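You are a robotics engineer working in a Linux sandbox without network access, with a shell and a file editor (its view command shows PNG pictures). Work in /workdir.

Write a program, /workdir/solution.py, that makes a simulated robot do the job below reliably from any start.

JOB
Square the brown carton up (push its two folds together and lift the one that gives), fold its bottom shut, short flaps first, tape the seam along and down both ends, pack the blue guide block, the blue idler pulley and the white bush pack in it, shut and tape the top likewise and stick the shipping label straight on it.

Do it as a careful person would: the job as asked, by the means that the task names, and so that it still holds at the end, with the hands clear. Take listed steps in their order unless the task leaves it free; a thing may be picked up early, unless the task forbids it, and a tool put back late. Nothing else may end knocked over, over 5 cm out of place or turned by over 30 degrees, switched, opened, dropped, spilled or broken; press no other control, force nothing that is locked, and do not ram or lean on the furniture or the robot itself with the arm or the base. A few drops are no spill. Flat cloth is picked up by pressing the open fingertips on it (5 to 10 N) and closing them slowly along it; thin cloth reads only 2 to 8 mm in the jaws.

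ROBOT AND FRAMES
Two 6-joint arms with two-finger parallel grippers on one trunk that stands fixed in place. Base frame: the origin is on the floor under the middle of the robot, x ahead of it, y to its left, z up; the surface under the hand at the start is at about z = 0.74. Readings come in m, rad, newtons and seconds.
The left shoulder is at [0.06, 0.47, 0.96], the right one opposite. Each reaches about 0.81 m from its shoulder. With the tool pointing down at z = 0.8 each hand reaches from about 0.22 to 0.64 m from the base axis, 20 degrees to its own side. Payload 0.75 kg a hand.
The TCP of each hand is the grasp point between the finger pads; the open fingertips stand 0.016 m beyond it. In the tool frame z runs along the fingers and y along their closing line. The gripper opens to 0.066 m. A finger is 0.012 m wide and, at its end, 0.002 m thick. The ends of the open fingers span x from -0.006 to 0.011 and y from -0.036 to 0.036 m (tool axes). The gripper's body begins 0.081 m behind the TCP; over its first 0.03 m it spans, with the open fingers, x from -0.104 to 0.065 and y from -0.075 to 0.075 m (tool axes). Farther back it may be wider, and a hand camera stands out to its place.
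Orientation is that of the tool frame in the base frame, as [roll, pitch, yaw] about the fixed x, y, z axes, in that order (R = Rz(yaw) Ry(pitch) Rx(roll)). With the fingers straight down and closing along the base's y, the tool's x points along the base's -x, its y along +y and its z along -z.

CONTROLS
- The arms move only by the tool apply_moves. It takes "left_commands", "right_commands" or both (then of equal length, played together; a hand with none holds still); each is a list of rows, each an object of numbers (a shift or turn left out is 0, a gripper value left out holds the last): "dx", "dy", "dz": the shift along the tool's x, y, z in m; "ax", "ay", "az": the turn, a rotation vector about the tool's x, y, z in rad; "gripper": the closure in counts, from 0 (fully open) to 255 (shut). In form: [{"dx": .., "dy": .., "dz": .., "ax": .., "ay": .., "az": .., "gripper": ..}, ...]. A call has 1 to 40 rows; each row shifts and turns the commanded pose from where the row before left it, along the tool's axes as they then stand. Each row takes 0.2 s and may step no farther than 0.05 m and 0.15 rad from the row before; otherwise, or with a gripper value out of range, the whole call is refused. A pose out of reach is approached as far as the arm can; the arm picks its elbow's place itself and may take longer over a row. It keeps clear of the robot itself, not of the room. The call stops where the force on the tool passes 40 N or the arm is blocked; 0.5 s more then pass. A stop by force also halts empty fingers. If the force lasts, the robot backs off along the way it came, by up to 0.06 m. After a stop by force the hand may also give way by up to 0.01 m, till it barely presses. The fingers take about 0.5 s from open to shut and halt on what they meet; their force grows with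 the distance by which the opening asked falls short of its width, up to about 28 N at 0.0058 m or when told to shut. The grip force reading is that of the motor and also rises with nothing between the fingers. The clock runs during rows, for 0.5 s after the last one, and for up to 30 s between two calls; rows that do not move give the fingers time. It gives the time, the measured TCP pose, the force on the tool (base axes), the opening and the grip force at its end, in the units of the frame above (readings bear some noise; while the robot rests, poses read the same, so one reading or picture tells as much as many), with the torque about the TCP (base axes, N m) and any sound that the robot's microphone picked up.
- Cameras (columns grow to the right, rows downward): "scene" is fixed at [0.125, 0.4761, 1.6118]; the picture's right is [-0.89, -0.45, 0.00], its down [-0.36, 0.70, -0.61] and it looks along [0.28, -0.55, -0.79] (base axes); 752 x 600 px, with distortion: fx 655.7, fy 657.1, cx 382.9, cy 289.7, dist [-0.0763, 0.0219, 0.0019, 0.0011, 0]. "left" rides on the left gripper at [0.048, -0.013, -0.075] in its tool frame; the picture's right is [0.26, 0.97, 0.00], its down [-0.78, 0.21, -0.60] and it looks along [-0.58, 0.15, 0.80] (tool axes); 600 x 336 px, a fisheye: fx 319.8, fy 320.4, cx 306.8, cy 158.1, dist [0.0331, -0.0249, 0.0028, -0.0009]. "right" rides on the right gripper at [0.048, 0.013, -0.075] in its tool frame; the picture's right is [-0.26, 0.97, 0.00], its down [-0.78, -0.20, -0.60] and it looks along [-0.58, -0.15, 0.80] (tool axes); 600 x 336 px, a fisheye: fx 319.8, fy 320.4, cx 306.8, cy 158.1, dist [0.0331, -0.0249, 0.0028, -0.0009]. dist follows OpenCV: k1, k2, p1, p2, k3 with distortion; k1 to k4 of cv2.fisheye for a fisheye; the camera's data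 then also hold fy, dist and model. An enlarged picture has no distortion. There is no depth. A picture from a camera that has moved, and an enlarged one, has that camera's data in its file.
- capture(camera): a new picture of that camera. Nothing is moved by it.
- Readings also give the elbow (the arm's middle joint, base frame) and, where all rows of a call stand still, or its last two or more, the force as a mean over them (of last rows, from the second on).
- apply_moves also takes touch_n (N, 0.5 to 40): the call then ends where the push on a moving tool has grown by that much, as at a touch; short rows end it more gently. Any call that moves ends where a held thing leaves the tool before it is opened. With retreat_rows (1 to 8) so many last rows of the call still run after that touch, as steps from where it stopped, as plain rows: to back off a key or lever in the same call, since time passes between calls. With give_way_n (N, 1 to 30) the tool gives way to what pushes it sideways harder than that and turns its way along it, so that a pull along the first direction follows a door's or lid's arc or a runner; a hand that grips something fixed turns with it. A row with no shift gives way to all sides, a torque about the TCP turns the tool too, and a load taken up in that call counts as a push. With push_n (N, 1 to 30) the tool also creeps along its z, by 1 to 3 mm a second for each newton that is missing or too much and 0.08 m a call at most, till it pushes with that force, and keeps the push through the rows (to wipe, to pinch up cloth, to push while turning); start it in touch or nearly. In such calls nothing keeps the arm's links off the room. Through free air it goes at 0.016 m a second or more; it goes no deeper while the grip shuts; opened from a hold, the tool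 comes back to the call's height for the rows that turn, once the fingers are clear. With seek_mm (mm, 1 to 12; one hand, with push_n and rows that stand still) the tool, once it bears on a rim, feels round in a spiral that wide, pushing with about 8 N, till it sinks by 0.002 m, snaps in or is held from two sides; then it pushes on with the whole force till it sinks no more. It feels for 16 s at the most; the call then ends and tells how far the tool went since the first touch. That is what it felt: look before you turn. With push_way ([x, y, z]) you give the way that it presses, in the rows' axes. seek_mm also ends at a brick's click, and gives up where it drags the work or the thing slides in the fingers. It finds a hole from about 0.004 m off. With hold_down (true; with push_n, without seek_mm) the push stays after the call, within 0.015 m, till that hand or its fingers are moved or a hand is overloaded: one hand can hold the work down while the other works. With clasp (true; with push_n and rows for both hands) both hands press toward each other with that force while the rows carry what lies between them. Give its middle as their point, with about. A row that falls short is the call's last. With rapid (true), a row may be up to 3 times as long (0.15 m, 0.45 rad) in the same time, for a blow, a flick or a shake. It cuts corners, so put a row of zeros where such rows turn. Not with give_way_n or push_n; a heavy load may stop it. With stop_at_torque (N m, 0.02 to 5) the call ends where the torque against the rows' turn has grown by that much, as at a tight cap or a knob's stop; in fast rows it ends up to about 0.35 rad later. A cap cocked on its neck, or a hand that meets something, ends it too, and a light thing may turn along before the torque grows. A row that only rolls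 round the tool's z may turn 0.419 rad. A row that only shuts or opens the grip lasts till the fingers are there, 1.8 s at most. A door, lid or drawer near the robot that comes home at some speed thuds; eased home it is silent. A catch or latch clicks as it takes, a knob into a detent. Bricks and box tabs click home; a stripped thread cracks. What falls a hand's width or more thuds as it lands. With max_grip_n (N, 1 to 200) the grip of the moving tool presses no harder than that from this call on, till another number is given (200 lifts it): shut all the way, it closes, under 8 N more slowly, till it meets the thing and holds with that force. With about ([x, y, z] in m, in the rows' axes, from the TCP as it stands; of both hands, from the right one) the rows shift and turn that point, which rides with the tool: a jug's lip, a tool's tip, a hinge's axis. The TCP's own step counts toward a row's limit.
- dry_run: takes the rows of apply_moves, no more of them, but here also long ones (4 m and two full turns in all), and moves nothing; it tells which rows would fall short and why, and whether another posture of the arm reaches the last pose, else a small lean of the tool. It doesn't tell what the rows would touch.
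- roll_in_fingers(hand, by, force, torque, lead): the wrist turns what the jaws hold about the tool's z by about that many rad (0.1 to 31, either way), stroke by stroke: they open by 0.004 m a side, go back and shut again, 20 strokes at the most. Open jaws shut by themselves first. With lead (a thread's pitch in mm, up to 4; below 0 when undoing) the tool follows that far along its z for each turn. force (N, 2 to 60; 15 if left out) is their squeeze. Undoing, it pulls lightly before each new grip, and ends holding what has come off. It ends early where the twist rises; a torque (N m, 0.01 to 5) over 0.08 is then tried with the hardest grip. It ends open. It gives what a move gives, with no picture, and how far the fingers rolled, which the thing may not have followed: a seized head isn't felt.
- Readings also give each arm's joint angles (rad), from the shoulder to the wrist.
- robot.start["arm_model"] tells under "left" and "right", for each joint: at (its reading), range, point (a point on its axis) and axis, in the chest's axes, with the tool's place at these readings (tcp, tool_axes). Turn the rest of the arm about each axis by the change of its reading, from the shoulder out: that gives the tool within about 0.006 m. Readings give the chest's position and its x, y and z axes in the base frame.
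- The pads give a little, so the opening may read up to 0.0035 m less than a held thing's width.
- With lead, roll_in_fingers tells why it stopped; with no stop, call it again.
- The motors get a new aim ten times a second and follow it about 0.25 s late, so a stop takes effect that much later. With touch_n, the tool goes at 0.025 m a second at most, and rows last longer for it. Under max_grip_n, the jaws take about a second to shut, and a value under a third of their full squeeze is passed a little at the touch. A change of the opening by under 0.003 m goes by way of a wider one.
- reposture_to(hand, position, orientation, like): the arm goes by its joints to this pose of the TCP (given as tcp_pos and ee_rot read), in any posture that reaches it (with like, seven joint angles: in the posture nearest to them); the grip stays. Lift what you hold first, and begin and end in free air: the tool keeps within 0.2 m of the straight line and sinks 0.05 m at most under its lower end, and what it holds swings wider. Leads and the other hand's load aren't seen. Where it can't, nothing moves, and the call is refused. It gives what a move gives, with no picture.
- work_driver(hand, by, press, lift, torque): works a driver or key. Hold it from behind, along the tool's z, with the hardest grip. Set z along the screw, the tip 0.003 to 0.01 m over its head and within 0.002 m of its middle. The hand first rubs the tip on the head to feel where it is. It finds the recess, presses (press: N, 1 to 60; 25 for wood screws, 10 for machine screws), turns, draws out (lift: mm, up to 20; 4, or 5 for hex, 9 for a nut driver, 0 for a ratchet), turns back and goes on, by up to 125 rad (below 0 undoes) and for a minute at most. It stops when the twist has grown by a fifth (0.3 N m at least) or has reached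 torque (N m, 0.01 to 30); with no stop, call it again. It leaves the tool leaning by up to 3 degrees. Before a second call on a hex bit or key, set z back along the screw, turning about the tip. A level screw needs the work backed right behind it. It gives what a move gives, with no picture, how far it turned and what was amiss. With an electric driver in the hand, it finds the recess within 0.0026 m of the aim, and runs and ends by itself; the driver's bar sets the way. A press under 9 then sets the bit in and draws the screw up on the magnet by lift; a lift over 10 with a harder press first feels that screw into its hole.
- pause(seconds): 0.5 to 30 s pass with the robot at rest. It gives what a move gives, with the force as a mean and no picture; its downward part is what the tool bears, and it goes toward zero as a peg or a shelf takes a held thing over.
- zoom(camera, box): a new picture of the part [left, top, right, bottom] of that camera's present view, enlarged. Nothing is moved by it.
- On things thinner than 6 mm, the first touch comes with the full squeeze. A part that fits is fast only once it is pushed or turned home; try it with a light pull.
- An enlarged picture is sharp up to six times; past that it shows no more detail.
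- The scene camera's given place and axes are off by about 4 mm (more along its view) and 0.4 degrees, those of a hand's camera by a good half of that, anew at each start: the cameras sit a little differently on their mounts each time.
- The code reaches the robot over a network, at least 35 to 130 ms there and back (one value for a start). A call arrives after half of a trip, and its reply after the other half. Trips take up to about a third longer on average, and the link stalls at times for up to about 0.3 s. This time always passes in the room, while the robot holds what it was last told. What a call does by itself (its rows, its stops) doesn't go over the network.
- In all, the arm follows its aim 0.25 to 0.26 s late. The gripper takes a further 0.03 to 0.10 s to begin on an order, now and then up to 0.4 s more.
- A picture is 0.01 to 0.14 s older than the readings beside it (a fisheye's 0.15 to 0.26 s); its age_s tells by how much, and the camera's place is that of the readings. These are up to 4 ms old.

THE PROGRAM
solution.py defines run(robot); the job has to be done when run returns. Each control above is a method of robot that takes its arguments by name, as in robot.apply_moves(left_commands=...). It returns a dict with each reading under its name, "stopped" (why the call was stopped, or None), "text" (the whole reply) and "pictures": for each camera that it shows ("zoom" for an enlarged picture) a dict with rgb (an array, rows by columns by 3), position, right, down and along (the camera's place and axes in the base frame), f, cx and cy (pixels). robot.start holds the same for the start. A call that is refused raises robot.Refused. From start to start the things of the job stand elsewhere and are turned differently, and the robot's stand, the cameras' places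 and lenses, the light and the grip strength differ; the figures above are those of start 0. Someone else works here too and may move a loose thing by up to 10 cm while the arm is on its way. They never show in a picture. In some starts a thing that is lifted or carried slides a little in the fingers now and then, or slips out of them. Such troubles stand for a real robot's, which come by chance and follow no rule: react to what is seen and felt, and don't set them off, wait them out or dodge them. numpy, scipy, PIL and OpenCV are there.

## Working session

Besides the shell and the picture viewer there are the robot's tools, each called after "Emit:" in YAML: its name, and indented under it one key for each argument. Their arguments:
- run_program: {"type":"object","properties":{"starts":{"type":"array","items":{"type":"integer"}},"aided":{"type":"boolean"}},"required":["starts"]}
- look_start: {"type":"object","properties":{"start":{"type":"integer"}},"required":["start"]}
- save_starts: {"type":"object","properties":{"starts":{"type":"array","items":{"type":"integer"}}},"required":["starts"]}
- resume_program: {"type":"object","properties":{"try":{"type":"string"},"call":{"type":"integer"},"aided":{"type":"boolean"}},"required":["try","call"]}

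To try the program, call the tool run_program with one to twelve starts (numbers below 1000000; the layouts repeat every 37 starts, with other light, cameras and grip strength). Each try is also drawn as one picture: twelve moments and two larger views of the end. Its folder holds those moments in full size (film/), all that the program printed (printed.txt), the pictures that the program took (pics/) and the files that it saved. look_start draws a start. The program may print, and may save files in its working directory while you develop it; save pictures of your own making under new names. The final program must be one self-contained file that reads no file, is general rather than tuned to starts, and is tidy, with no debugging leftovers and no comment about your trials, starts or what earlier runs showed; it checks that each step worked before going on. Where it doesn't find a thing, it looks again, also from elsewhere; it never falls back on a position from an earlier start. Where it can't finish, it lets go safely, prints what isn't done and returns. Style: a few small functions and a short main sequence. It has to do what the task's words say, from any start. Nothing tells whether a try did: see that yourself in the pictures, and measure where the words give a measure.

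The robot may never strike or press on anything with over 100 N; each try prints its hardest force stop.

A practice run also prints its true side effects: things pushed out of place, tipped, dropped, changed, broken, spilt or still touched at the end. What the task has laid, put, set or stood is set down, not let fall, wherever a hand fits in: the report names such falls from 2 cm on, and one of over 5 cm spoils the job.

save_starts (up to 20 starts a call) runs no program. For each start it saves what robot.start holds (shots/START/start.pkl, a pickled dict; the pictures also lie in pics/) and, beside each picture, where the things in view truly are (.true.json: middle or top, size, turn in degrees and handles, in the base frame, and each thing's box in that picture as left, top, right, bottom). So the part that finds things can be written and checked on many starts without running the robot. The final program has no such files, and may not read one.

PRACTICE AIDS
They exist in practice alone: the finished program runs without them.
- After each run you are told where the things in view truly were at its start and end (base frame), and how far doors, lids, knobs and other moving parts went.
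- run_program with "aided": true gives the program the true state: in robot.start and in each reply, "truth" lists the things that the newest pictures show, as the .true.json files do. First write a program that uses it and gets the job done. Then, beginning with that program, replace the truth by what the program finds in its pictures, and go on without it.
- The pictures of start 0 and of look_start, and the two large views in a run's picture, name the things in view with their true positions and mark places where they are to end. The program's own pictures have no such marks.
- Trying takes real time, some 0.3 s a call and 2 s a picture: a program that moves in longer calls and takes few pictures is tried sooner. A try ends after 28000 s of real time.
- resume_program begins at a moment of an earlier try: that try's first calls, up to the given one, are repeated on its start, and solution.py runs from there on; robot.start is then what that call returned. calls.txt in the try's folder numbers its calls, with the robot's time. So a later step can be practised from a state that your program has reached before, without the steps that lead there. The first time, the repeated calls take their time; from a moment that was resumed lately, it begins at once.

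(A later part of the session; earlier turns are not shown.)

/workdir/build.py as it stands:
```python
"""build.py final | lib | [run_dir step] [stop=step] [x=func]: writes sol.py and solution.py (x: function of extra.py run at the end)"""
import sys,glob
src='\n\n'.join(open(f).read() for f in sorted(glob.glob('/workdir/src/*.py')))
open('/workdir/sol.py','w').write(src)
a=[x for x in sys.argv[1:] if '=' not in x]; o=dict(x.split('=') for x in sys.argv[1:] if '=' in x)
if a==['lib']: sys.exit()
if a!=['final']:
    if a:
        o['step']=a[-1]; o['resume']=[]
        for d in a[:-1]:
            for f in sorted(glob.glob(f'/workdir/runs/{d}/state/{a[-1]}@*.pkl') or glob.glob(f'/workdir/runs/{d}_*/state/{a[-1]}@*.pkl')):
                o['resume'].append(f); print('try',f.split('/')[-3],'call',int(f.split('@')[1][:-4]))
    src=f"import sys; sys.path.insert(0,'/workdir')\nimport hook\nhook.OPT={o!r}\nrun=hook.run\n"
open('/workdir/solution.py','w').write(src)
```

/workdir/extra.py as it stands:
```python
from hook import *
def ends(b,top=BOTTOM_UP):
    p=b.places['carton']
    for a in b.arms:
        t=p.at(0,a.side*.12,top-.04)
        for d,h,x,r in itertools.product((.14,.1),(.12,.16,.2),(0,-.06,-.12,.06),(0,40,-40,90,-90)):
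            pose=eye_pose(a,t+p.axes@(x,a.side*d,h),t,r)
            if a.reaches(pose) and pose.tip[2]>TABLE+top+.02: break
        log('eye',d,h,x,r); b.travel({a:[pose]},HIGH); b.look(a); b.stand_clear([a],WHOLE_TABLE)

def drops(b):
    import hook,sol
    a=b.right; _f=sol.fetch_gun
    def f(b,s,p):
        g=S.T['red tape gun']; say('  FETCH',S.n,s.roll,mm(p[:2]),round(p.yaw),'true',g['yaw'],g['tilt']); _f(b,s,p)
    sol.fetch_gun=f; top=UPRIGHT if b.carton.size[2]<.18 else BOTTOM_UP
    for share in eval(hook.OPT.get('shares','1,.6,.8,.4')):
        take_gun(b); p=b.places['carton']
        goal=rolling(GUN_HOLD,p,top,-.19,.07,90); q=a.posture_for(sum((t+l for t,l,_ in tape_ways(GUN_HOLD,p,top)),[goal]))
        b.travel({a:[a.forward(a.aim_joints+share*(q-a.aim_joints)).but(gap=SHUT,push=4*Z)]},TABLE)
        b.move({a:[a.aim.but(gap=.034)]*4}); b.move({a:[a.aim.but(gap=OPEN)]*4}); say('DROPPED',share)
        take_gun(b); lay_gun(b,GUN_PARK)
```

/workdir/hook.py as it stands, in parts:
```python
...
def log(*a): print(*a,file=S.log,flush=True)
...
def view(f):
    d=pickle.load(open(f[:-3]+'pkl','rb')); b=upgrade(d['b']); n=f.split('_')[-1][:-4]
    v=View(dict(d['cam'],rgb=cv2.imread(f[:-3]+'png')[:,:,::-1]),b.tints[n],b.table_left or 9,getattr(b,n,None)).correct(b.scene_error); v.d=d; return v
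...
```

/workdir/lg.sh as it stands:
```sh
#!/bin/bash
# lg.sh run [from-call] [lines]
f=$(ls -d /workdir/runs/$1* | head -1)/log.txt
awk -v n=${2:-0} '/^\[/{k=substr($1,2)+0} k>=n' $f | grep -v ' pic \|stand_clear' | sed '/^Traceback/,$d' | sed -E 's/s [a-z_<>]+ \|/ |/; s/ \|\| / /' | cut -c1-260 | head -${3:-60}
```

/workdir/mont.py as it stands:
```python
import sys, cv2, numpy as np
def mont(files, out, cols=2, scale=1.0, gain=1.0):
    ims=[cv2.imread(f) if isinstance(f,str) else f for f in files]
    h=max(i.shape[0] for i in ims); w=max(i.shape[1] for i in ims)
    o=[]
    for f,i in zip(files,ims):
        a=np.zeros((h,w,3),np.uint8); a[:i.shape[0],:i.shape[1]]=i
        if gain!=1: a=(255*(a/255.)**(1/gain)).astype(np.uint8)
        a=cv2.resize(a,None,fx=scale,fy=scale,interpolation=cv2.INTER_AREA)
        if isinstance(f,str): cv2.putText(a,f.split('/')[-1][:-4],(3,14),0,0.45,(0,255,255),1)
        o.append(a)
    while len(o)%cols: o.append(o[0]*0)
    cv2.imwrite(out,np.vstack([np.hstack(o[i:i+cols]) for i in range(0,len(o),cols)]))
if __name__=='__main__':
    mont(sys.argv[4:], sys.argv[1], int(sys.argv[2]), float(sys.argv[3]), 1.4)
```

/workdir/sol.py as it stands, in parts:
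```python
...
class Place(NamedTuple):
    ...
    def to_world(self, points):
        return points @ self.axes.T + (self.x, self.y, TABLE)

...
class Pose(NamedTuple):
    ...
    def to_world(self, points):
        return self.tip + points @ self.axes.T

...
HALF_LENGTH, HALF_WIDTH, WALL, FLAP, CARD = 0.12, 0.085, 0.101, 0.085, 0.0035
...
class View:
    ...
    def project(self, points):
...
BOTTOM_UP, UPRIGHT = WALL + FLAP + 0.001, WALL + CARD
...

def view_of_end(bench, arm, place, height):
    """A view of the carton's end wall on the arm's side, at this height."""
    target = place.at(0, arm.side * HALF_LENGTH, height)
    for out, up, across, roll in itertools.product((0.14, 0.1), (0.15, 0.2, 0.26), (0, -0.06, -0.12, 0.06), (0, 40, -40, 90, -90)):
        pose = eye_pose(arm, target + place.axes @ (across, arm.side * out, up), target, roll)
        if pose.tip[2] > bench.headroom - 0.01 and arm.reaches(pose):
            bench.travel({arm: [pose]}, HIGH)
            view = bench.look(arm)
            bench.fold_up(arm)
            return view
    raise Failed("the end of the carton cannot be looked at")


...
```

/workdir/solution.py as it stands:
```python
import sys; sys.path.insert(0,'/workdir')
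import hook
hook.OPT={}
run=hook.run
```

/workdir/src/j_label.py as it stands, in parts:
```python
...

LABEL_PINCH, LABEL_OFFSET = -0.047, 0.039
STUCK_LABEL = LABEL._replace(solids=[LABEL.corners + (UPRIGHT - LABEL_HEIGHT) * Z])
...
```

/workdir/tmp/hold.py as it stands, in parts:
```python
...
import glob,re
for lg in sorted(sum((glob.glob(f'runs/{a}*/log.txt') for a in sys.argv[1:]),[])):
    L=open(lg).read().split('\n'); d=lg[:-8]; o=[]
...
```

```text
truly, at the start (base frame, m): brown carton middle [0.402, -0.255, 0.742], turned -61.0 degrees; blue guide block middle [0.496, 0.026, 0.754], turned -53.0 degrees; brown carton inside top [0.363, -0.276, 0.828], turned -61.0 degrees; blue idler pulley middle [0.406, 0.129, 0.753], turned -1.0 degrees; white bush pack middle [0.51, 0.188, 0.755], turned -49.0 degrees; shipping label middle [0.656, -0.092, 0.815], turned -85.0 degrees; brown carton left wall middle [0.385, -0.224, 0.749], turned to 2.0 degrees (shut 90.0, open 0.0); brown carton left bottom flap middle [0.306, -0.267, 0.749], turned to 0.0 degrees (shut 90.0, open 0.0); brown carton front bottom flap middle [0.32, -0.3, 0.742], turned to 0.0 degrees (shut 90.0, open 0.0); brown carton back wall middle [0.484, -0.404, 0.752], turned to 178.0 degrees (shut 90.0, open 0.0); brown carton left top flap middle [0.464, -0.181, 0.749], turned to 0.0 degrees (shut 90.0, open 0.0); brown carton back bottom flap middle [0.401, -0.449, 0.752], turned to 0.0 degrees (shut 90.0, open 0.0); brown carton front top flap middle [0.485, -0.21, 0.742], turned to 0.0 degrees (shut 90.0, open 0.0); brown carton back top flap middle [0.566, -0.359, 0.752], turned to 0.0 degrees (shut 90.0, open 0.0); label feeder middle [0.682, -0.089, 0.777], turned -85.0 degrees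; red tape gun middle [0.532, -0.61, 0.769], turned 26.0 degrees
truly, at the end (base frame, m): brown carton middle [0.433, -0.14, 0.792], turned -54.0 degrees; shipping label middle [0.393, -0.168, 0.845], turned 37.0 degrees; red tape gun middle [0.531, -0.607, 0.769], turned 26.0 degrees; brown carton right wall middle [0.435, -0.291, 0.792], turned to 88.9 degrees (shut 90.0, open 0.0); brown carton right top flap middle [0.409, -0.256, 0.839], turned to 90.3 degrees (shut 90.0, open 0.0); brown carton back top flap middle [0.329, -0.219, 0.843], turned to 90.1 degrees (shut 90.0, open 0.0); brown carton back wall middle [0.294, -0.244, 0.792], turned to 91.1 degrees (shut 90.0, open 0.0); brown carton front top flap middle [0.398, -0.165, 0.843], turned to 90.3 degrees (shut 90.0, open 0.0)
truly, parts that move: brown carton left wall turns from 90 (shut) to 0 (open) degrees: 2 at the start, 2 to 135 on the way, 88.9 at the end; brown carton left bottom flap turns from 90 (shut) to 0 (open) degrees: 0 at the start, 0 to 150.8 on the way, 89.7 at the end; brown carton front bottom flap turns from 90 (shut) to 0 (open) degrees: 0 at the start, 0 to 90.3 on the way, 90 at the end; brown carton back wall turns from 90 (shut) to 0 (open) degrees: 178 at the start, 45 to 178 on the way, 91.1 at the end; brown carton left top flap turns from 90 (shut) to 0 (open) degrees: 0 at the start, 0 to 151.3 on the way, 92.2 at the end; brown carton back bottom flap turns from 90 (shut) to 0 (open) degrees: 0 at the start, 0 to 90.4 on the way, 90 at the end; brown carton front top flap turns from 90 (shut) to 0 (open) degrees: 0 at the start, -0.2 to 90.4 on the way, 90.3 at the end; brown carton back top flap turns from 90 (shut) to 0 (open) degrees: 0 at the start, -1.3 to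 90.3 on the way, 90.1 at the end
DONE 1306s call 558 C 364,-192,792 y36 up90 p0 w89 bt90 ft90 rt90

start 69: the program ran to its end; ended at 1285 s after 527 calls; force stops 0; side effects: none; picture: runs/110_start69/film.png
truly, at the start (base frame, m): blue guide block middle [0.37, 0.022, 0.754], turned -171.0 degrees; brown carton inside top [0.475, -0.165, 0.828], turned -90.0 degrees; blue idler pulley middle [0.392, 0.155, 0.753], turned -173.0 degrees; white bush pack middle [0.544, 0.018, 0.755], turned 31.0 degrees; shipping label middle [0.635, 0.07, 0.815], turned -90.0 degrees; brown carton front bottom flap middle [0.426, -0.165, 0.742], turned to 0.0 degrees (shut 90.0, open 0.0); brown carton left bottom flap middle [0.43, -0.13, 0.749], turned to 0.0 degrees (shut 90.0, open 0.0); brown carton back bottom flap middle [0.426, -0.335, 0.752], turned to 0.0 degrees (shut 90.0, open 0.0); brown carton right bottom flap middle [0.43, -0.37, 0.745], turned to -0.0 degrees (shut 90.0, open 0.0); brown carton left wall middle [0.52, -0.13, 0.749], turned to 2.0 degrees (shut 90.0, open 0.0); brown carton back wall middle [0.52, -0.335, 0.752], turned to 178.0 degrees (shut 90.0, open 0.0); brown carton right wall middle [0.52, -0.37, 0.745], turned to 2.0 degrees (shut 90.0, open 0.0); label feeder middle [0.661, 0.07, 0.777], turned -90.0 degrees; brown carton left top flap middle [0.61, -0.13, 0.749], turned to 0.0 degrees (shut 90.0, open 0.0); brown carton front top flap middle [0.614, -0.165, 0.742], turned to 0.0 degrees (shut 90.0, open 0.0); brown carton back top flap middle [0.614, -0.335, 0.752], turned to 0.0 degrees (shut 90.0, open 0.0)
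truly, at the end (base frame, m): brown carton middle [0.46, -0.103, 0.792], turned -53.0 degrees; shipping label middle [0.421, -0.132, 0.845], turned -144.0 degrees; red tape gun middle [0.534, -0.585, 0.769], turned 9.0 degrees; brown carton right wall middle [0.465, -0.254, 0.792], turned to 88.8 degrees (shut 90.0, open 0.0); brown carton right top flap middle [0.438, -0.22, 0.839], turned to 90.0 degrees (shut 90.0, open 0.0); brown carton back top flap middle [0.358, -0.185, 0.843], turned to 90.1 degrees (shut 90.0, open 0.0); brown carton back wall middle [0.323, -0.211, 0.792], turned to 91.2 degrees (shut 90.0, open 0.0); brown carton front top flap middle [0.426, -0.129, 0.843], turned to 90.3 degrees (shut 90.0, open 0.0)
truly, parts that move: brown carton front bottom flap turns from 90 (shut) to 0 (open) degrees: 0 at the start, -0.5 to 90.4 on the way, 90 at the end; brown carton left bottom flap turns from 90 (shut) to 0 (open) degrees: 0 at the start, 0 to 150.1 on the way, 89.8 at the end; brown carton back bottom flap turns from 90 (shut) to 0 (open) degrees: 0 at the start, 0 to 90.4 on the way, 90 at the end; brown carton right bottom flap turns from 90 (shut) to 0 (open) degrees: -0 at the start, -0 to 155.7 on the way, 89.8 at the end; brown carton left wall turns from 90 (shut) to 0 (open) degrees: 2 at the start, 2 to 135 on the way, 88.8 at the end; brown carton back wall turns from 90 (shut) to 0 (open) degrees: 178 at the start, 45 to 178 on the way, 91.2 at the end; brown carton right wall turns from 90 (shut) to 0 (open) degrees: 2 at the start, 2 to 135 on the way, 88.8 at the end; brown carton left top flap turns from 90 (shut) to 0 (open) degrees: 0 at the start, 0 to 150.5 on the way, 91.8 at the end
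DONE 1285s call 527 C 391,-157,792 y37 up90 p0 w89 bt90 ft90 rt90

start 71: the program ran to its end; ended at 1272 s after 508 calls; force stops 0; side effects: none; picture: runs/110_start71/film.png
truly, at the start (base frame, m): brown carton middle [0.47, -0.165, 0.742], turned -90.0 degrees; blue guide block middle [0.323, 0.011, 0.754], turned -167.0 degrees; brown carton inside top [0.425, -0.165, 0.828], turned -90.0 degrees; blue idler pulley middle [0.343, 0.168, 0.753], turned 130.0 degrees; white bush pack middle [0.469, 0.218, 0.755], turned -168.0 degrees; shipping label middle [0.585, 0.07, 0.815], turned -90.0 degrees; brown carton front bottom flap middle [0.376, -0.165, 0.742], turned to 0.0 degrees (shut 90.0, open 0.0); brown carton left bottom flap middle [0.38, -0.13, 0.749], turned to 0.0 degrees (shut 90.0, open 0.0); brown carton back bottom flap middle [0.376, -0.335, 0.752], turned to 0.0 degrees (shut 90.0, open 0.0); brown carton left wall middle [0.47, -0.13, 0.749], turned to 2.0 degrees (shut 90.0, open 0.0); brown carton back wall middle [0.47, -0.335, 0.752], turned to 178.0 degrees (shut 90.0, open 0.0); brown carton right bottom flap middle [0.38, -0.37, 0.745], turned to -0.0 degrees (shut 90.0, open 0.0); brown carton right wall middle [0.47, -0.37, 0.745], turned to 2.0 degrees (shut 90.0, open 0.0); brown carton left top flap middle [0.56, -0.13, 0.749], turned to 0.0 degrees (shut 90.0, open 0.0); brown carton front top flap middle [0.564, -0.165, 0.742], turned to 0.0 degrees (shut 90.0, open 0.0); label feeder middle [0.611, 0.07, 0.777], turned -90.0 degrees
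truly, at the end (base frame, m): brown carton middle [0.463, -0.105, 0.792], turned -53.0 degrees; shipping label middle [0.429, -0.134, 0.845], turned -144.0 degrees; red tape gun middle [0.483, -0.585, 0.769], turned 10.0 degrees; brown carton right wall middle [0.469, -0.257, 0.792], turned to 88.1 degrees (shut 90.0, open 0.0); brown carton right top flap middle [0.442, -0.223, 0.836], turned to 93.9 degrees (shut 90.0, open 0.0); brown carton back top flap middle [0.362, -0.188, 0.843], turned to 90.1 degrees (shut 90.0, open 0.0); brown carton back wall middle [0.328, -0.214, 0.792], turned to 91.9 degrees (shut 90.0, open 0.0); brown carton front top flap middle [0.428, -0.131, 0.843], turned to 90.3 degrees (shut 90.0, open 0.0)
truly, parts that move: brown carton front bottom flap turns from 90 (shut) to 0 (open) degrees: 0 at the start, 0 to 90.3 on the way, 90 at the end; brown carton left bottom flap turns from 90 (shut) to 0 (open) degrees: 0 at the start, 0 to 150.1 on the way, 89.7 at the end; brown carton back bottom flap turns from 90 (shut) to 0 (open) degrees: 0 at the start, 0 to 90.4 on the way, 90 at the end; brown carton left wall turns from 90 (shut) to 0 (open) degrees: 2 at the start, 2 to 135 on the way, 88.1 at the end; brown carton back wall turns from 90 (shut) to 0 (open) degrees: 178 at the start, 45 to 178 on the way, 91.9 at the end; brown carton right bottom flap turns from 90 (shut) to 0 (open) degrees: -0 at the start, -0 to 155.6 on the way, 89.7 at the end; brown carton right wall turns from 90 (shut) to 0 (open) degrees: 2 at the start, 2 to 135 on the way, 88.1 at the end; brown carton left top flap turns from 90 (shut) to 0 (open) degrees: 0 at the start, 0 to 150.7 on the way, 92 at the end
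DONE 1272s call 508 C 396,-160,792 y37 up90 p0 w88 bt90 ft90 rt93
```

View /workdir/runs/110_start56/film.png

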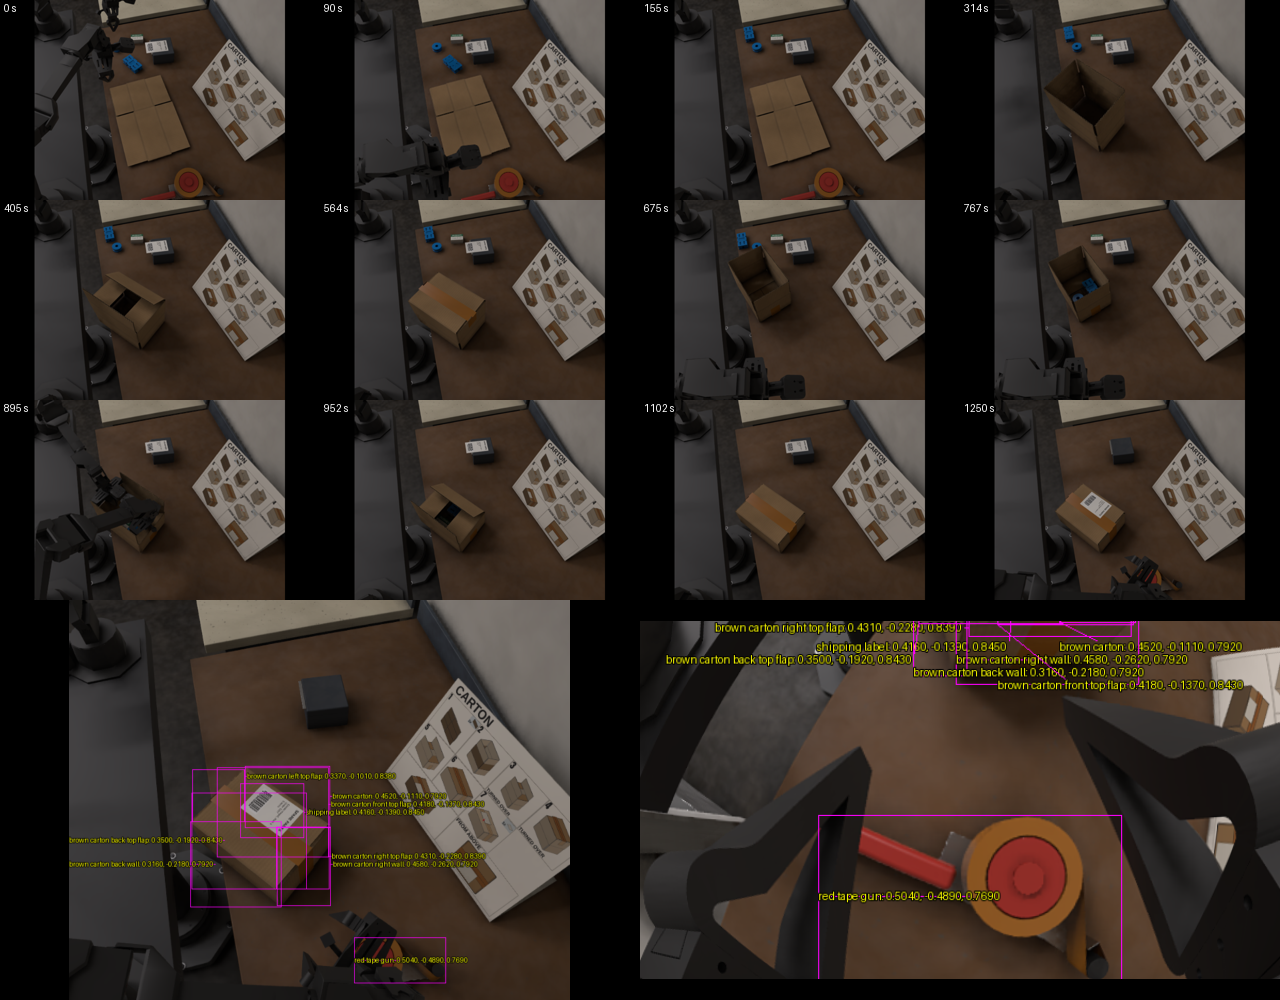

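```bash
cd /workdir; ./lg.sh 110_start56 268 26; ls runs/110_start56/film tmp | tr '\n' ' ' | cut -c1-900; grep -A1 "=====" runs/110_start39*/log.txt | grep "^\[" | cut -c1-12 | tr '\n' ' '
```

```text
[270] 655 | l 330,472,1050 e 0,2,0 f 3,0,1 o66 C 372,-6,792 y18 up90 p-0 w88
    see carton190/0 374,-2 y20.0 m0.67 ERR 3,4 y1.7
    see guide block28/0 361,424 y90.0 m0.91 ERR 1,5 y1.0
    see guide block52/90 363,422 y74.5 m0.49 ERR 3,3 y-14.5
[273] 661 | l 361,474,982 e 0,0,-1 f 0,1,2 o66 C 371,-6,792 y18 up90 p0 w88
    see guide block28/0 358,422 y90.0 m0.94 ERR -2,3 y1.0
    see guide block52/90 368,434 y90.0 m0.50 ERR 8,15 y1.0
[276] 665 | l 358,422,879 e 0,-0,1 f -1,0,1 o66 C 371,-6,792 y18 up90 p0 w88 fb90 ft1 lb90
[277] 666 | l 358,421,783 e -0,-1,0 f 1,0,2 o66 C 371,-6,792 y18 up90 p0 w88 bb90 fb90 ft1 lb90
  ! call 278 pick<fetch stopped in row 3 (left hand): the force on the tool passed its limit at 47 N {}
[278] 668 | l 359,420,768 e 0,0,0 f -1,0,7 o66 C 371,-6,792 y18 up90 p0 w88 bb90 fb90 ft1 lb90
[279] 670 | l 360,422,881 e 1,0,3 f 0,-0,-2 o66 C 371,-6,792 y18 up90 p0 w88 fb90 ft1 lb90
    see guide block28/0 316,381 y89.5 m0.84 ERR 2,5 y0.5
    see guide block52/90 318,366 y76.0 m0.38 ERR 4,-10 y-13.0
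[283] 680 | l 317,430,986 e 1,-0,3 f 3,-0,1 o66 C 371,-6,792 y18 up90 p0 w88 ft1 lb90
    see guide block28/0 314,378 y89.0 m0.94 ERR -0,2 y0.0
    see guide block52/90 323,390 y90.0 m0.50 ERR 9,14 y1.0
[286] 684 | l 313,378,877 e -0,0,-1 f 0,-1,2 o66 C 371,-6,792 y18 up90 p-0 w88 bb90 fb90 ft1 lb90
[287] 686 | l 315,377,783 e 2,-1,0 f 1,-1,1 o66 C 371,-6,792 y18 up90 p-0 w88 bb90 fb90 ft1 lb90
[288] 686 | l 314,378,782 e 0,-0,-1 f 1,0,-2 o66 C 371,-6,792 y18 up90 p-0 w88 bb90 fb90 ft1 lb90
[289] 688 | l 313,377,747 e -0,-1,-1 f -0,-0,1 o66 C 371,-6,792 y18 up90 p-0 w88 bb90 fb90 ft1 lb90
[290] 691 | l 292,393,873 e -1,2,2 f -0,-1,-4 o51 <block -2,2,-8 t0> C 371,-6,792 y18 up90 p-0 w88 bb90 fb90 ft1 lb90
[291] 696 | l 405,14,976 e -2,-1,-4 f -2,3,-1 o51 <block -2,-5,-7 t25> C 371,-6,792 y18 up90 p0 w88 bb90 fb90 ft1 lb90
[292] 697 | l 410,10,956 e 1,-0,-4 f -0,0,1 o51 <block -2,-5,-8 t25> C 372,-6,792 y18 up90 p-0 w88 fb90 ft1 lb90 rb92
[293] 702 | l 414,4,764 e 2,1,1 f -3,7,4 o51 <block -1,-4,-7 t20> C 372,-7,792 y18 up90 p0 w88 bb90 fb90 ft1 lb90 rb90
[294] 703 | l 414,2,763 e 3,-1,-1 f 1,-0,1 o63 C 372,-7,792 y18 up90 p0 w88 bb90 fb90 ft1 lb90 rb90
runs/110_start56/film: 00_0s.png 01_90s.png 02_155s.png 03_314s.png 04_405s.png 05_564s.png 06_675s.png 07_767s.png 08_895s.png 09_952s.png 10_1102s.png 11_1250s.png  tmp: F.pkl a.png b.png boxerr.py cal.pkl cal.py cal2.py cal3.py cal4.py cal5.py cast.py col.py dr.py e.py edit.py feas.py g.py g2.py gh.py goods.py guns.py herr.pkl herr.py herr2.py hold.py k.py k2.py kp.py l.txt lab.py lab2.py lay.py lean.py legs.py m0.png m1.png m2.png mc_gun.py mc_pick.py mer.py my off.txt ov.py plan.py poses.py rect.py s036.py s037.py sag.py sh.py src_091 state.pkl states.py surv.py sw.py t.py t1.py tc.py tc2.py tc3.py tp.py tp2.py tp3.py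 turn.py tv.py 
[1] 7s stand [52] 104s st [73] 132s st [152] 307s s [188] 399s c [196] 425s s [213] 492s s [234] 557s s [289] 705s s [310] 768s s [337] 826s s [364] 886s s [408] 979s s [435] 1075s  [464] 1156s  [569] 1453s  [604] 1545s  
```

```bash
cd /workdir && ./lg.sh 110_start39 472 30 | grep -v "^    see tape" | sed -E 's/ C [0-9].*//' | cut -c1-190; ls runs/00[1-9]*/pics/*zoom* runs/00[1-9]*/my/*zoom* 2>/dev/null | head
```

```text
[472] 1172 | r 455,-640,804 e -0,1,-1 f 2,-2,-7 o22 <gun 41,-21,11 -22,-3,-58 t5>
[473] 1179 | l 354,-108,936 e -1,-1,-5 f -1,5,-0 o66 | r 454,-641,805 e -1,-0,0 f 1,-2,-6 o22 <gun 41,-21,11 -21,-3,-59 t5>
[474] 1182 | l 356,-103,850 e 1,3,-0 f -3,7,20 o64 | r 455,-641,806 e -1,-1,1 f 1,-1,-5 o22 <gun 41,-21,11 -22,-3,-59 t5>
[475] 1190 | l 356,-104,850 e 1,3,-1 f -4,9,22 o64 | r 548,-328,1075 e -2,-0,-13 f 2,1,-6 o22 ROLLER -9,-189,60 sl91 hand91 F 2,-1,-6 t88
[476] 1192 | l 356,-104,850 e 1,3,-1 f -3,9,22 o64 | r 524,-294,1056 e -1,2,-3 f 5,0,-3 o22 ROLLER -6,-136,43 sl95 hand95 F 4,-3,-3 t89
  ! call 479 follows<roll_tape  {'heard': 'rip'}
[479] 1199 | l 356,-104,850 e 1,3,-1 f -5,9,22 o64 | r 595,-390,857 e -1,-2,-7 f 11,-7,-5 o22 ROLLER -7,-138,-58 sl146 hand149 F 4,-12,-5 t89
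[480] 1200 | l 356,-104,850 e 1,3,-1 f -4,10,22 o64 | r 595,-390,857 e -1,-2,-7 f 4,-4,-4 o22 ROLLER -7,-137,-58 sl146 hand149 F 1,-6,-4 t89
  ! call 481 follows<roll_tape  {'heard': 'snap, rip'}
[481] 1202 | l 356,-104,850 e 1,3,-1 f -3,7,20 o64 | r 589,-372,940 e -4,14,-9 f 6,-1,-7 o23 ROLLER -8,-127,10 sl141 hand147 F 4,-5,-7 t89
  ! call 482 follows<roll_tape  {'heard': 'rip'}
[482] 1206 | l 357,-103,850 e 2,4,-1 f -1,4,19 o64 | r 510,-277,1024 e -0,-2,1 f 3,-0,9 o23 ROLLER -7,-92,12 sl102 hand98 F 2,-2,9 t89
[483] 1207 | l 357,-103,850 e 2,4,-1 f -2,7,19 o64 | r 510,-278,1024 e -0,-3,2 f 0,-2,6 o23 ROLLER -5,-92,12 sl102 hand98 F -1,-2,6 t89
  ! call 484 follows<roll_tape  {'heard': 'rip'}
[484] 1209 | l 357,-103,850 e 2,4,-1 f -3,6,21 o64 | r 457,-207,1034 e 1,-4,4 f 3,-0,9 o23 ROLLER -4,-35,12 sl92 hand88 F 2,-2,9 t89
[485] 1215 | l 439,-106,851 e 3,2,1 f -1,0,19 o0 | r 456,-207,1035 e 1,-3,4 f 3,-0,8 o23 ROLLER -6,-34,12 sl92 hand88 F 2,-2,8 t89
[486] 1216 | l 439,-106,851 e 3,1,1 f 0,-1,20 o0 | r 455,-207,1034 e -1,-4,4 f 0,-0,5 o23 ROLLER -7,-32,12 sl92 hand88 F 0,-0,5 t89
  ! call 487 follows<roll_tape  {'heard': 'rip, rip'}
[487] 1219 | l 439,-106,849 e 2,2,-1 f 1,0,21 o0 | r 350,-56,1038 e 7,-3,5 f 1,-2,12 o22 ROLLER -8,101,12 sl76 hand77 F -1,-2,12 t84
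  ! call 488 follows<roll_tape  {'heard': 'rip, snap'}
[488] 1223 | l 439,-106,850 e 2,2,-1 f 0,0,20 o0 | r 270,50,943 e 9,-5,-10 f -2,-3,-4 o24 ROLLER -44,132,-46 sl40 hand31 F -4,-1,-4 t86
[489] 1224 | l 439,-106,850 e 2,2,-1 f -0,1,20 o0 | r 270,46,939 e 10,-10,-14 f -3,12,-6 o25 ROLLER -51,130,-51 sl41 hand31 F 5,11,-6 t85
[490] 1229 | l 439,-106,850 e 2,2,-1 f -0,0,20 o0 | r 279,31,1010 e 4,-6,-10 f 1,6,-4 o23 ROLLER -3,233,-20 sl82 hand79 F 4,4,-4 t88
[491] 1231 | l 439,-106,850 e 3,2,-1 f -1,-0,20 o0 | r 333,-39,1081 e 6,-6,-6 f 1,5,-2 o23 ROLLER -1,179,57 sl93 hand89 F 4,3,-2 t89
[492] 1233 | l 496,-13,931 e 4,3,-10 f 7,-3,-2 o0 | r 332,-39,1081 e 6,-6,-7 f 2,5,-3 o22 ROLLER -1,179,57 sl93 hand90 F 5,3,-3 t89
[493] 1238 | l 329,470,1052 e -1,0,2 f 4,0,1 o66 | r 332,-39,1081 e 5,-6,-6 f 2,3,-3 o22 ROLLER -2,178,58 sl93 hand90 F 3,1,-3 t89
[494] 1242 | r 556,-336,1087 e 7,-8,-1 f -3,0,-5 o22 ROLLER -5,-193,66 sl93 hand90 F -2,2,-5 t89
[496] 1252 | r 447,-635,860 e -3,2,-5 f 1,-1,-2 o22 <gun 48,-20,17 -16,-4,-52 t5>
[497] 1255 | r 450,-639,745 e 0,-2,0 f -3,1,4 o22 <gun 50,-21,14 -19,-5,-51 t0>
[498] 1259 | r 449,-638,866 e -1,-1,1 f 0,-2,-2 o50
runs/004_start1/pics/001_zoom.json
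runs/004_start1/pics/001_zoom.png
runs/004_start1/pics/002_zoom.json
runs/004_start1/pics/002_zoom.png
runs/004_start1/pics/003_zoom.json
runs/004_start1/pics/003_zoom.png
runs/004_start1/pics/004_zoom.json
runs/004_start1/pics/004_zoom.png
runs/004_start1/pics/005_zoom.json
runs/004_start1/pics/005_zoom.png
```

```bash
cd /workdir && ./lg.sh 110_start39 486 8 | grep "^\[" | sed -E 's/\|.*ROLLER//' | cut -c1-190; python3 mont.py tmp/a.png 3 0.8 runs/004_start1/pics/00[1-6]_zoom.png; ls runs/110_start39/my | grep "^m48"
```

```text
[486] 1216  -7,-32,12 sl92 hand88 F 0,-0,5 t89 C 396,-159,792 y39 up90 p-0 w88 bt90 fb90 ft90 lb89 lt91 rb89 rt95
[487] 1219  -8,101,12 sl76 hand77 F -1,-2,12 t84 C 396,-159,792 y39 up90 p-0 w88 bt90 fb90 ft90 lb89 lt91 rb89 rt95
[488] 1223  -44,132,-46 sl40 hand31 F -4,-1,-4 t86 C 396,-159,792 y39 up90 p-0 w88 bt90 fb90 ft90 lb89 lt91 rb89 rt95
[489] 1224  -51,130,-51 sl41 hand31 F 5,11,-6 t85 C 396,-159,792 y39 up90 p-0 w88 bt90 fb90 ft90 lb89 lt91 rb89 rt95
[490] 1229  -3,233,-20 sl82 hand79 F 4,4,-4 t88 C 396,-159,792 y39 up90 p-0 w88 bt90 fb90 ft90 lb89 lt91 rb89 rt95
[491] 1231  -1,179,57 sl93 hand89 F 4,3,-2 t89 C 396,-159,792 y38 up90 p-0 w88 bt90 fb90 ft90 lb89 lt91 rb89 rt95
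```

View /workdir/tmp/a.png

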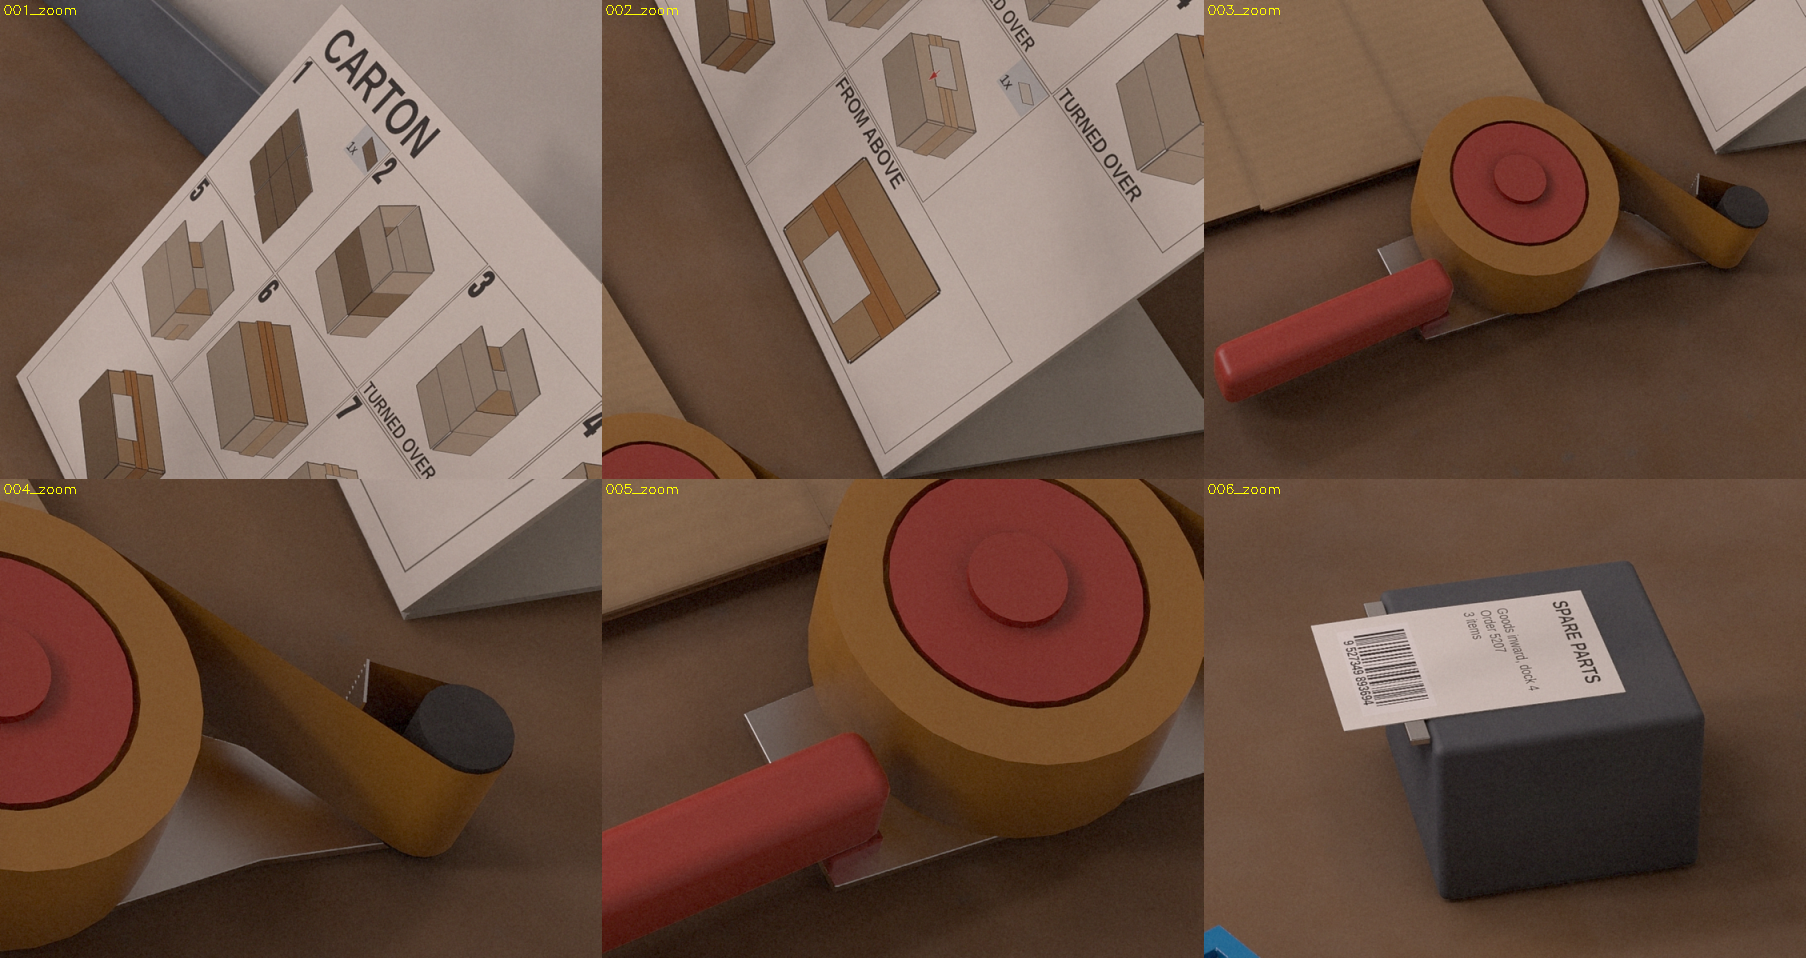

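```bash
cd /workdir && cat > tmp/ends.py <<'EOF'
"""unrolled tape track (both legs + seam) from the last check pictures of each taping, and the label"""
import sys; sys.path.insert(0,'/workdir')
from hook import *
import glob
def rect(v,P):
    r,c=v.project(P); return cv2.remap(np.ascontiguousarray(v.picture['rgb'][:,:,::-1]),c.astype('f4'),r.astype('f4'),cv2.INTER_LINEAR)
rows=[]
for lg in sorted(sum((glob.glob(f'runs/{a}*/log.txt') for a in sys.argv[1:]),[])):
    d=lg[:-8]; step=0; pics={}
    for l in open(lg):
        if l.startswith('====='): step=int(l.split()[1])
        elif ' pic ' in l and ('view_of_end' in l or 'look_closely<stick_label' in l): pics[step,l.split()[2]]=f"{d}/my/{int(l[1:l.index(']')]):03d}_{l.split()[2]}.pkl"
    row=[]
    for step,top in (7,BOTTOM_UP),(14,UPRIGHT):
        for n,side in ('left',1),('right',-1):
            if (step,n) not in pics: row.append(np.zeros((100,260,3),'u1')); continue
            v=view(pics[step,n]); P=v.d['b'].places['carton']; s,x=np.meshgrid(np.arange(260)*.0008,np.arange(-50,50)*.001); e=HALF_LENGTH+CARD
            im=rect(v,P.to_world(np.stack([x,side*np.minimum(s,e),top-np.maximum(s-e,0)],-1)))
            for k in e,e+.06: im[:8,int(k/.0008)]=(0,255,0)
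            row.append(im[:,::-side])
        row.append(np.zeros((100,8,3),'u1'))
    if (15,'right') in pics:
        v=view(pics[15,'right']); P=v.d['b'].places['carton']; y,x=np.meshgrid(np.arange(-80,80)*.002,np.arange(-50,50)*.002); row.append(rect(v,P.to_world(np.stack([x,y,0*x+UPRIGHT],-1))))
    else: row.append(np.zeros((100,160,3),'u1'))
    im=np.clip(np.hstack(row)*1.4,0,255).astype('u1'); cv2.putText(im,d.split('start')[1],(2,95),0,.5,(0,255,255),1); rows.append(im)
cv2.imwrite('tmp/a.png',np.vstack(rows))
EOF
python3 tmp/ends.py 110
```

```text
(no output)
```

View /workdir/tmp/a.png

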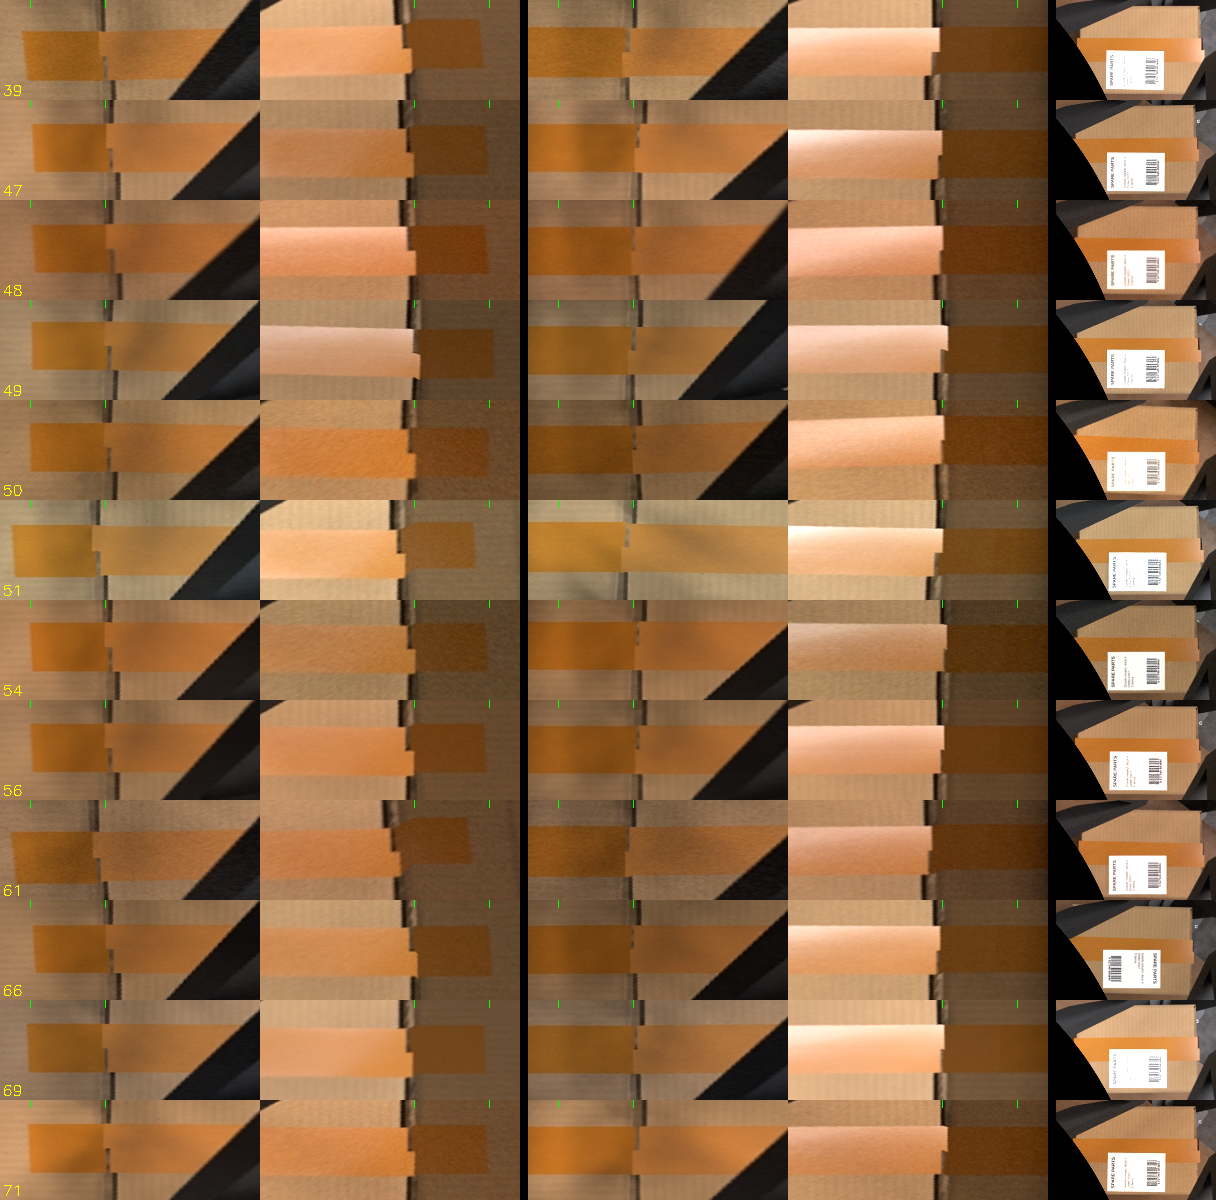

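```bash
cd /workdir && sed -i 's/-0.047, 0.039/-0.047, 0.04/' src/j_label.py && rm -rf tmp/src_110 && cp -r src tmp/src_110 && python3 build.py final && wc solution.py && python3 -m pyflakes solution.py; df -h /workdir | tail -1; du -sh runs
```

```text
 1882 10813 89467 solution.py
/dev/vda        252G  9.3G   72G  12% /
7.6G	runs
python3.13: No module named pyflakes
```

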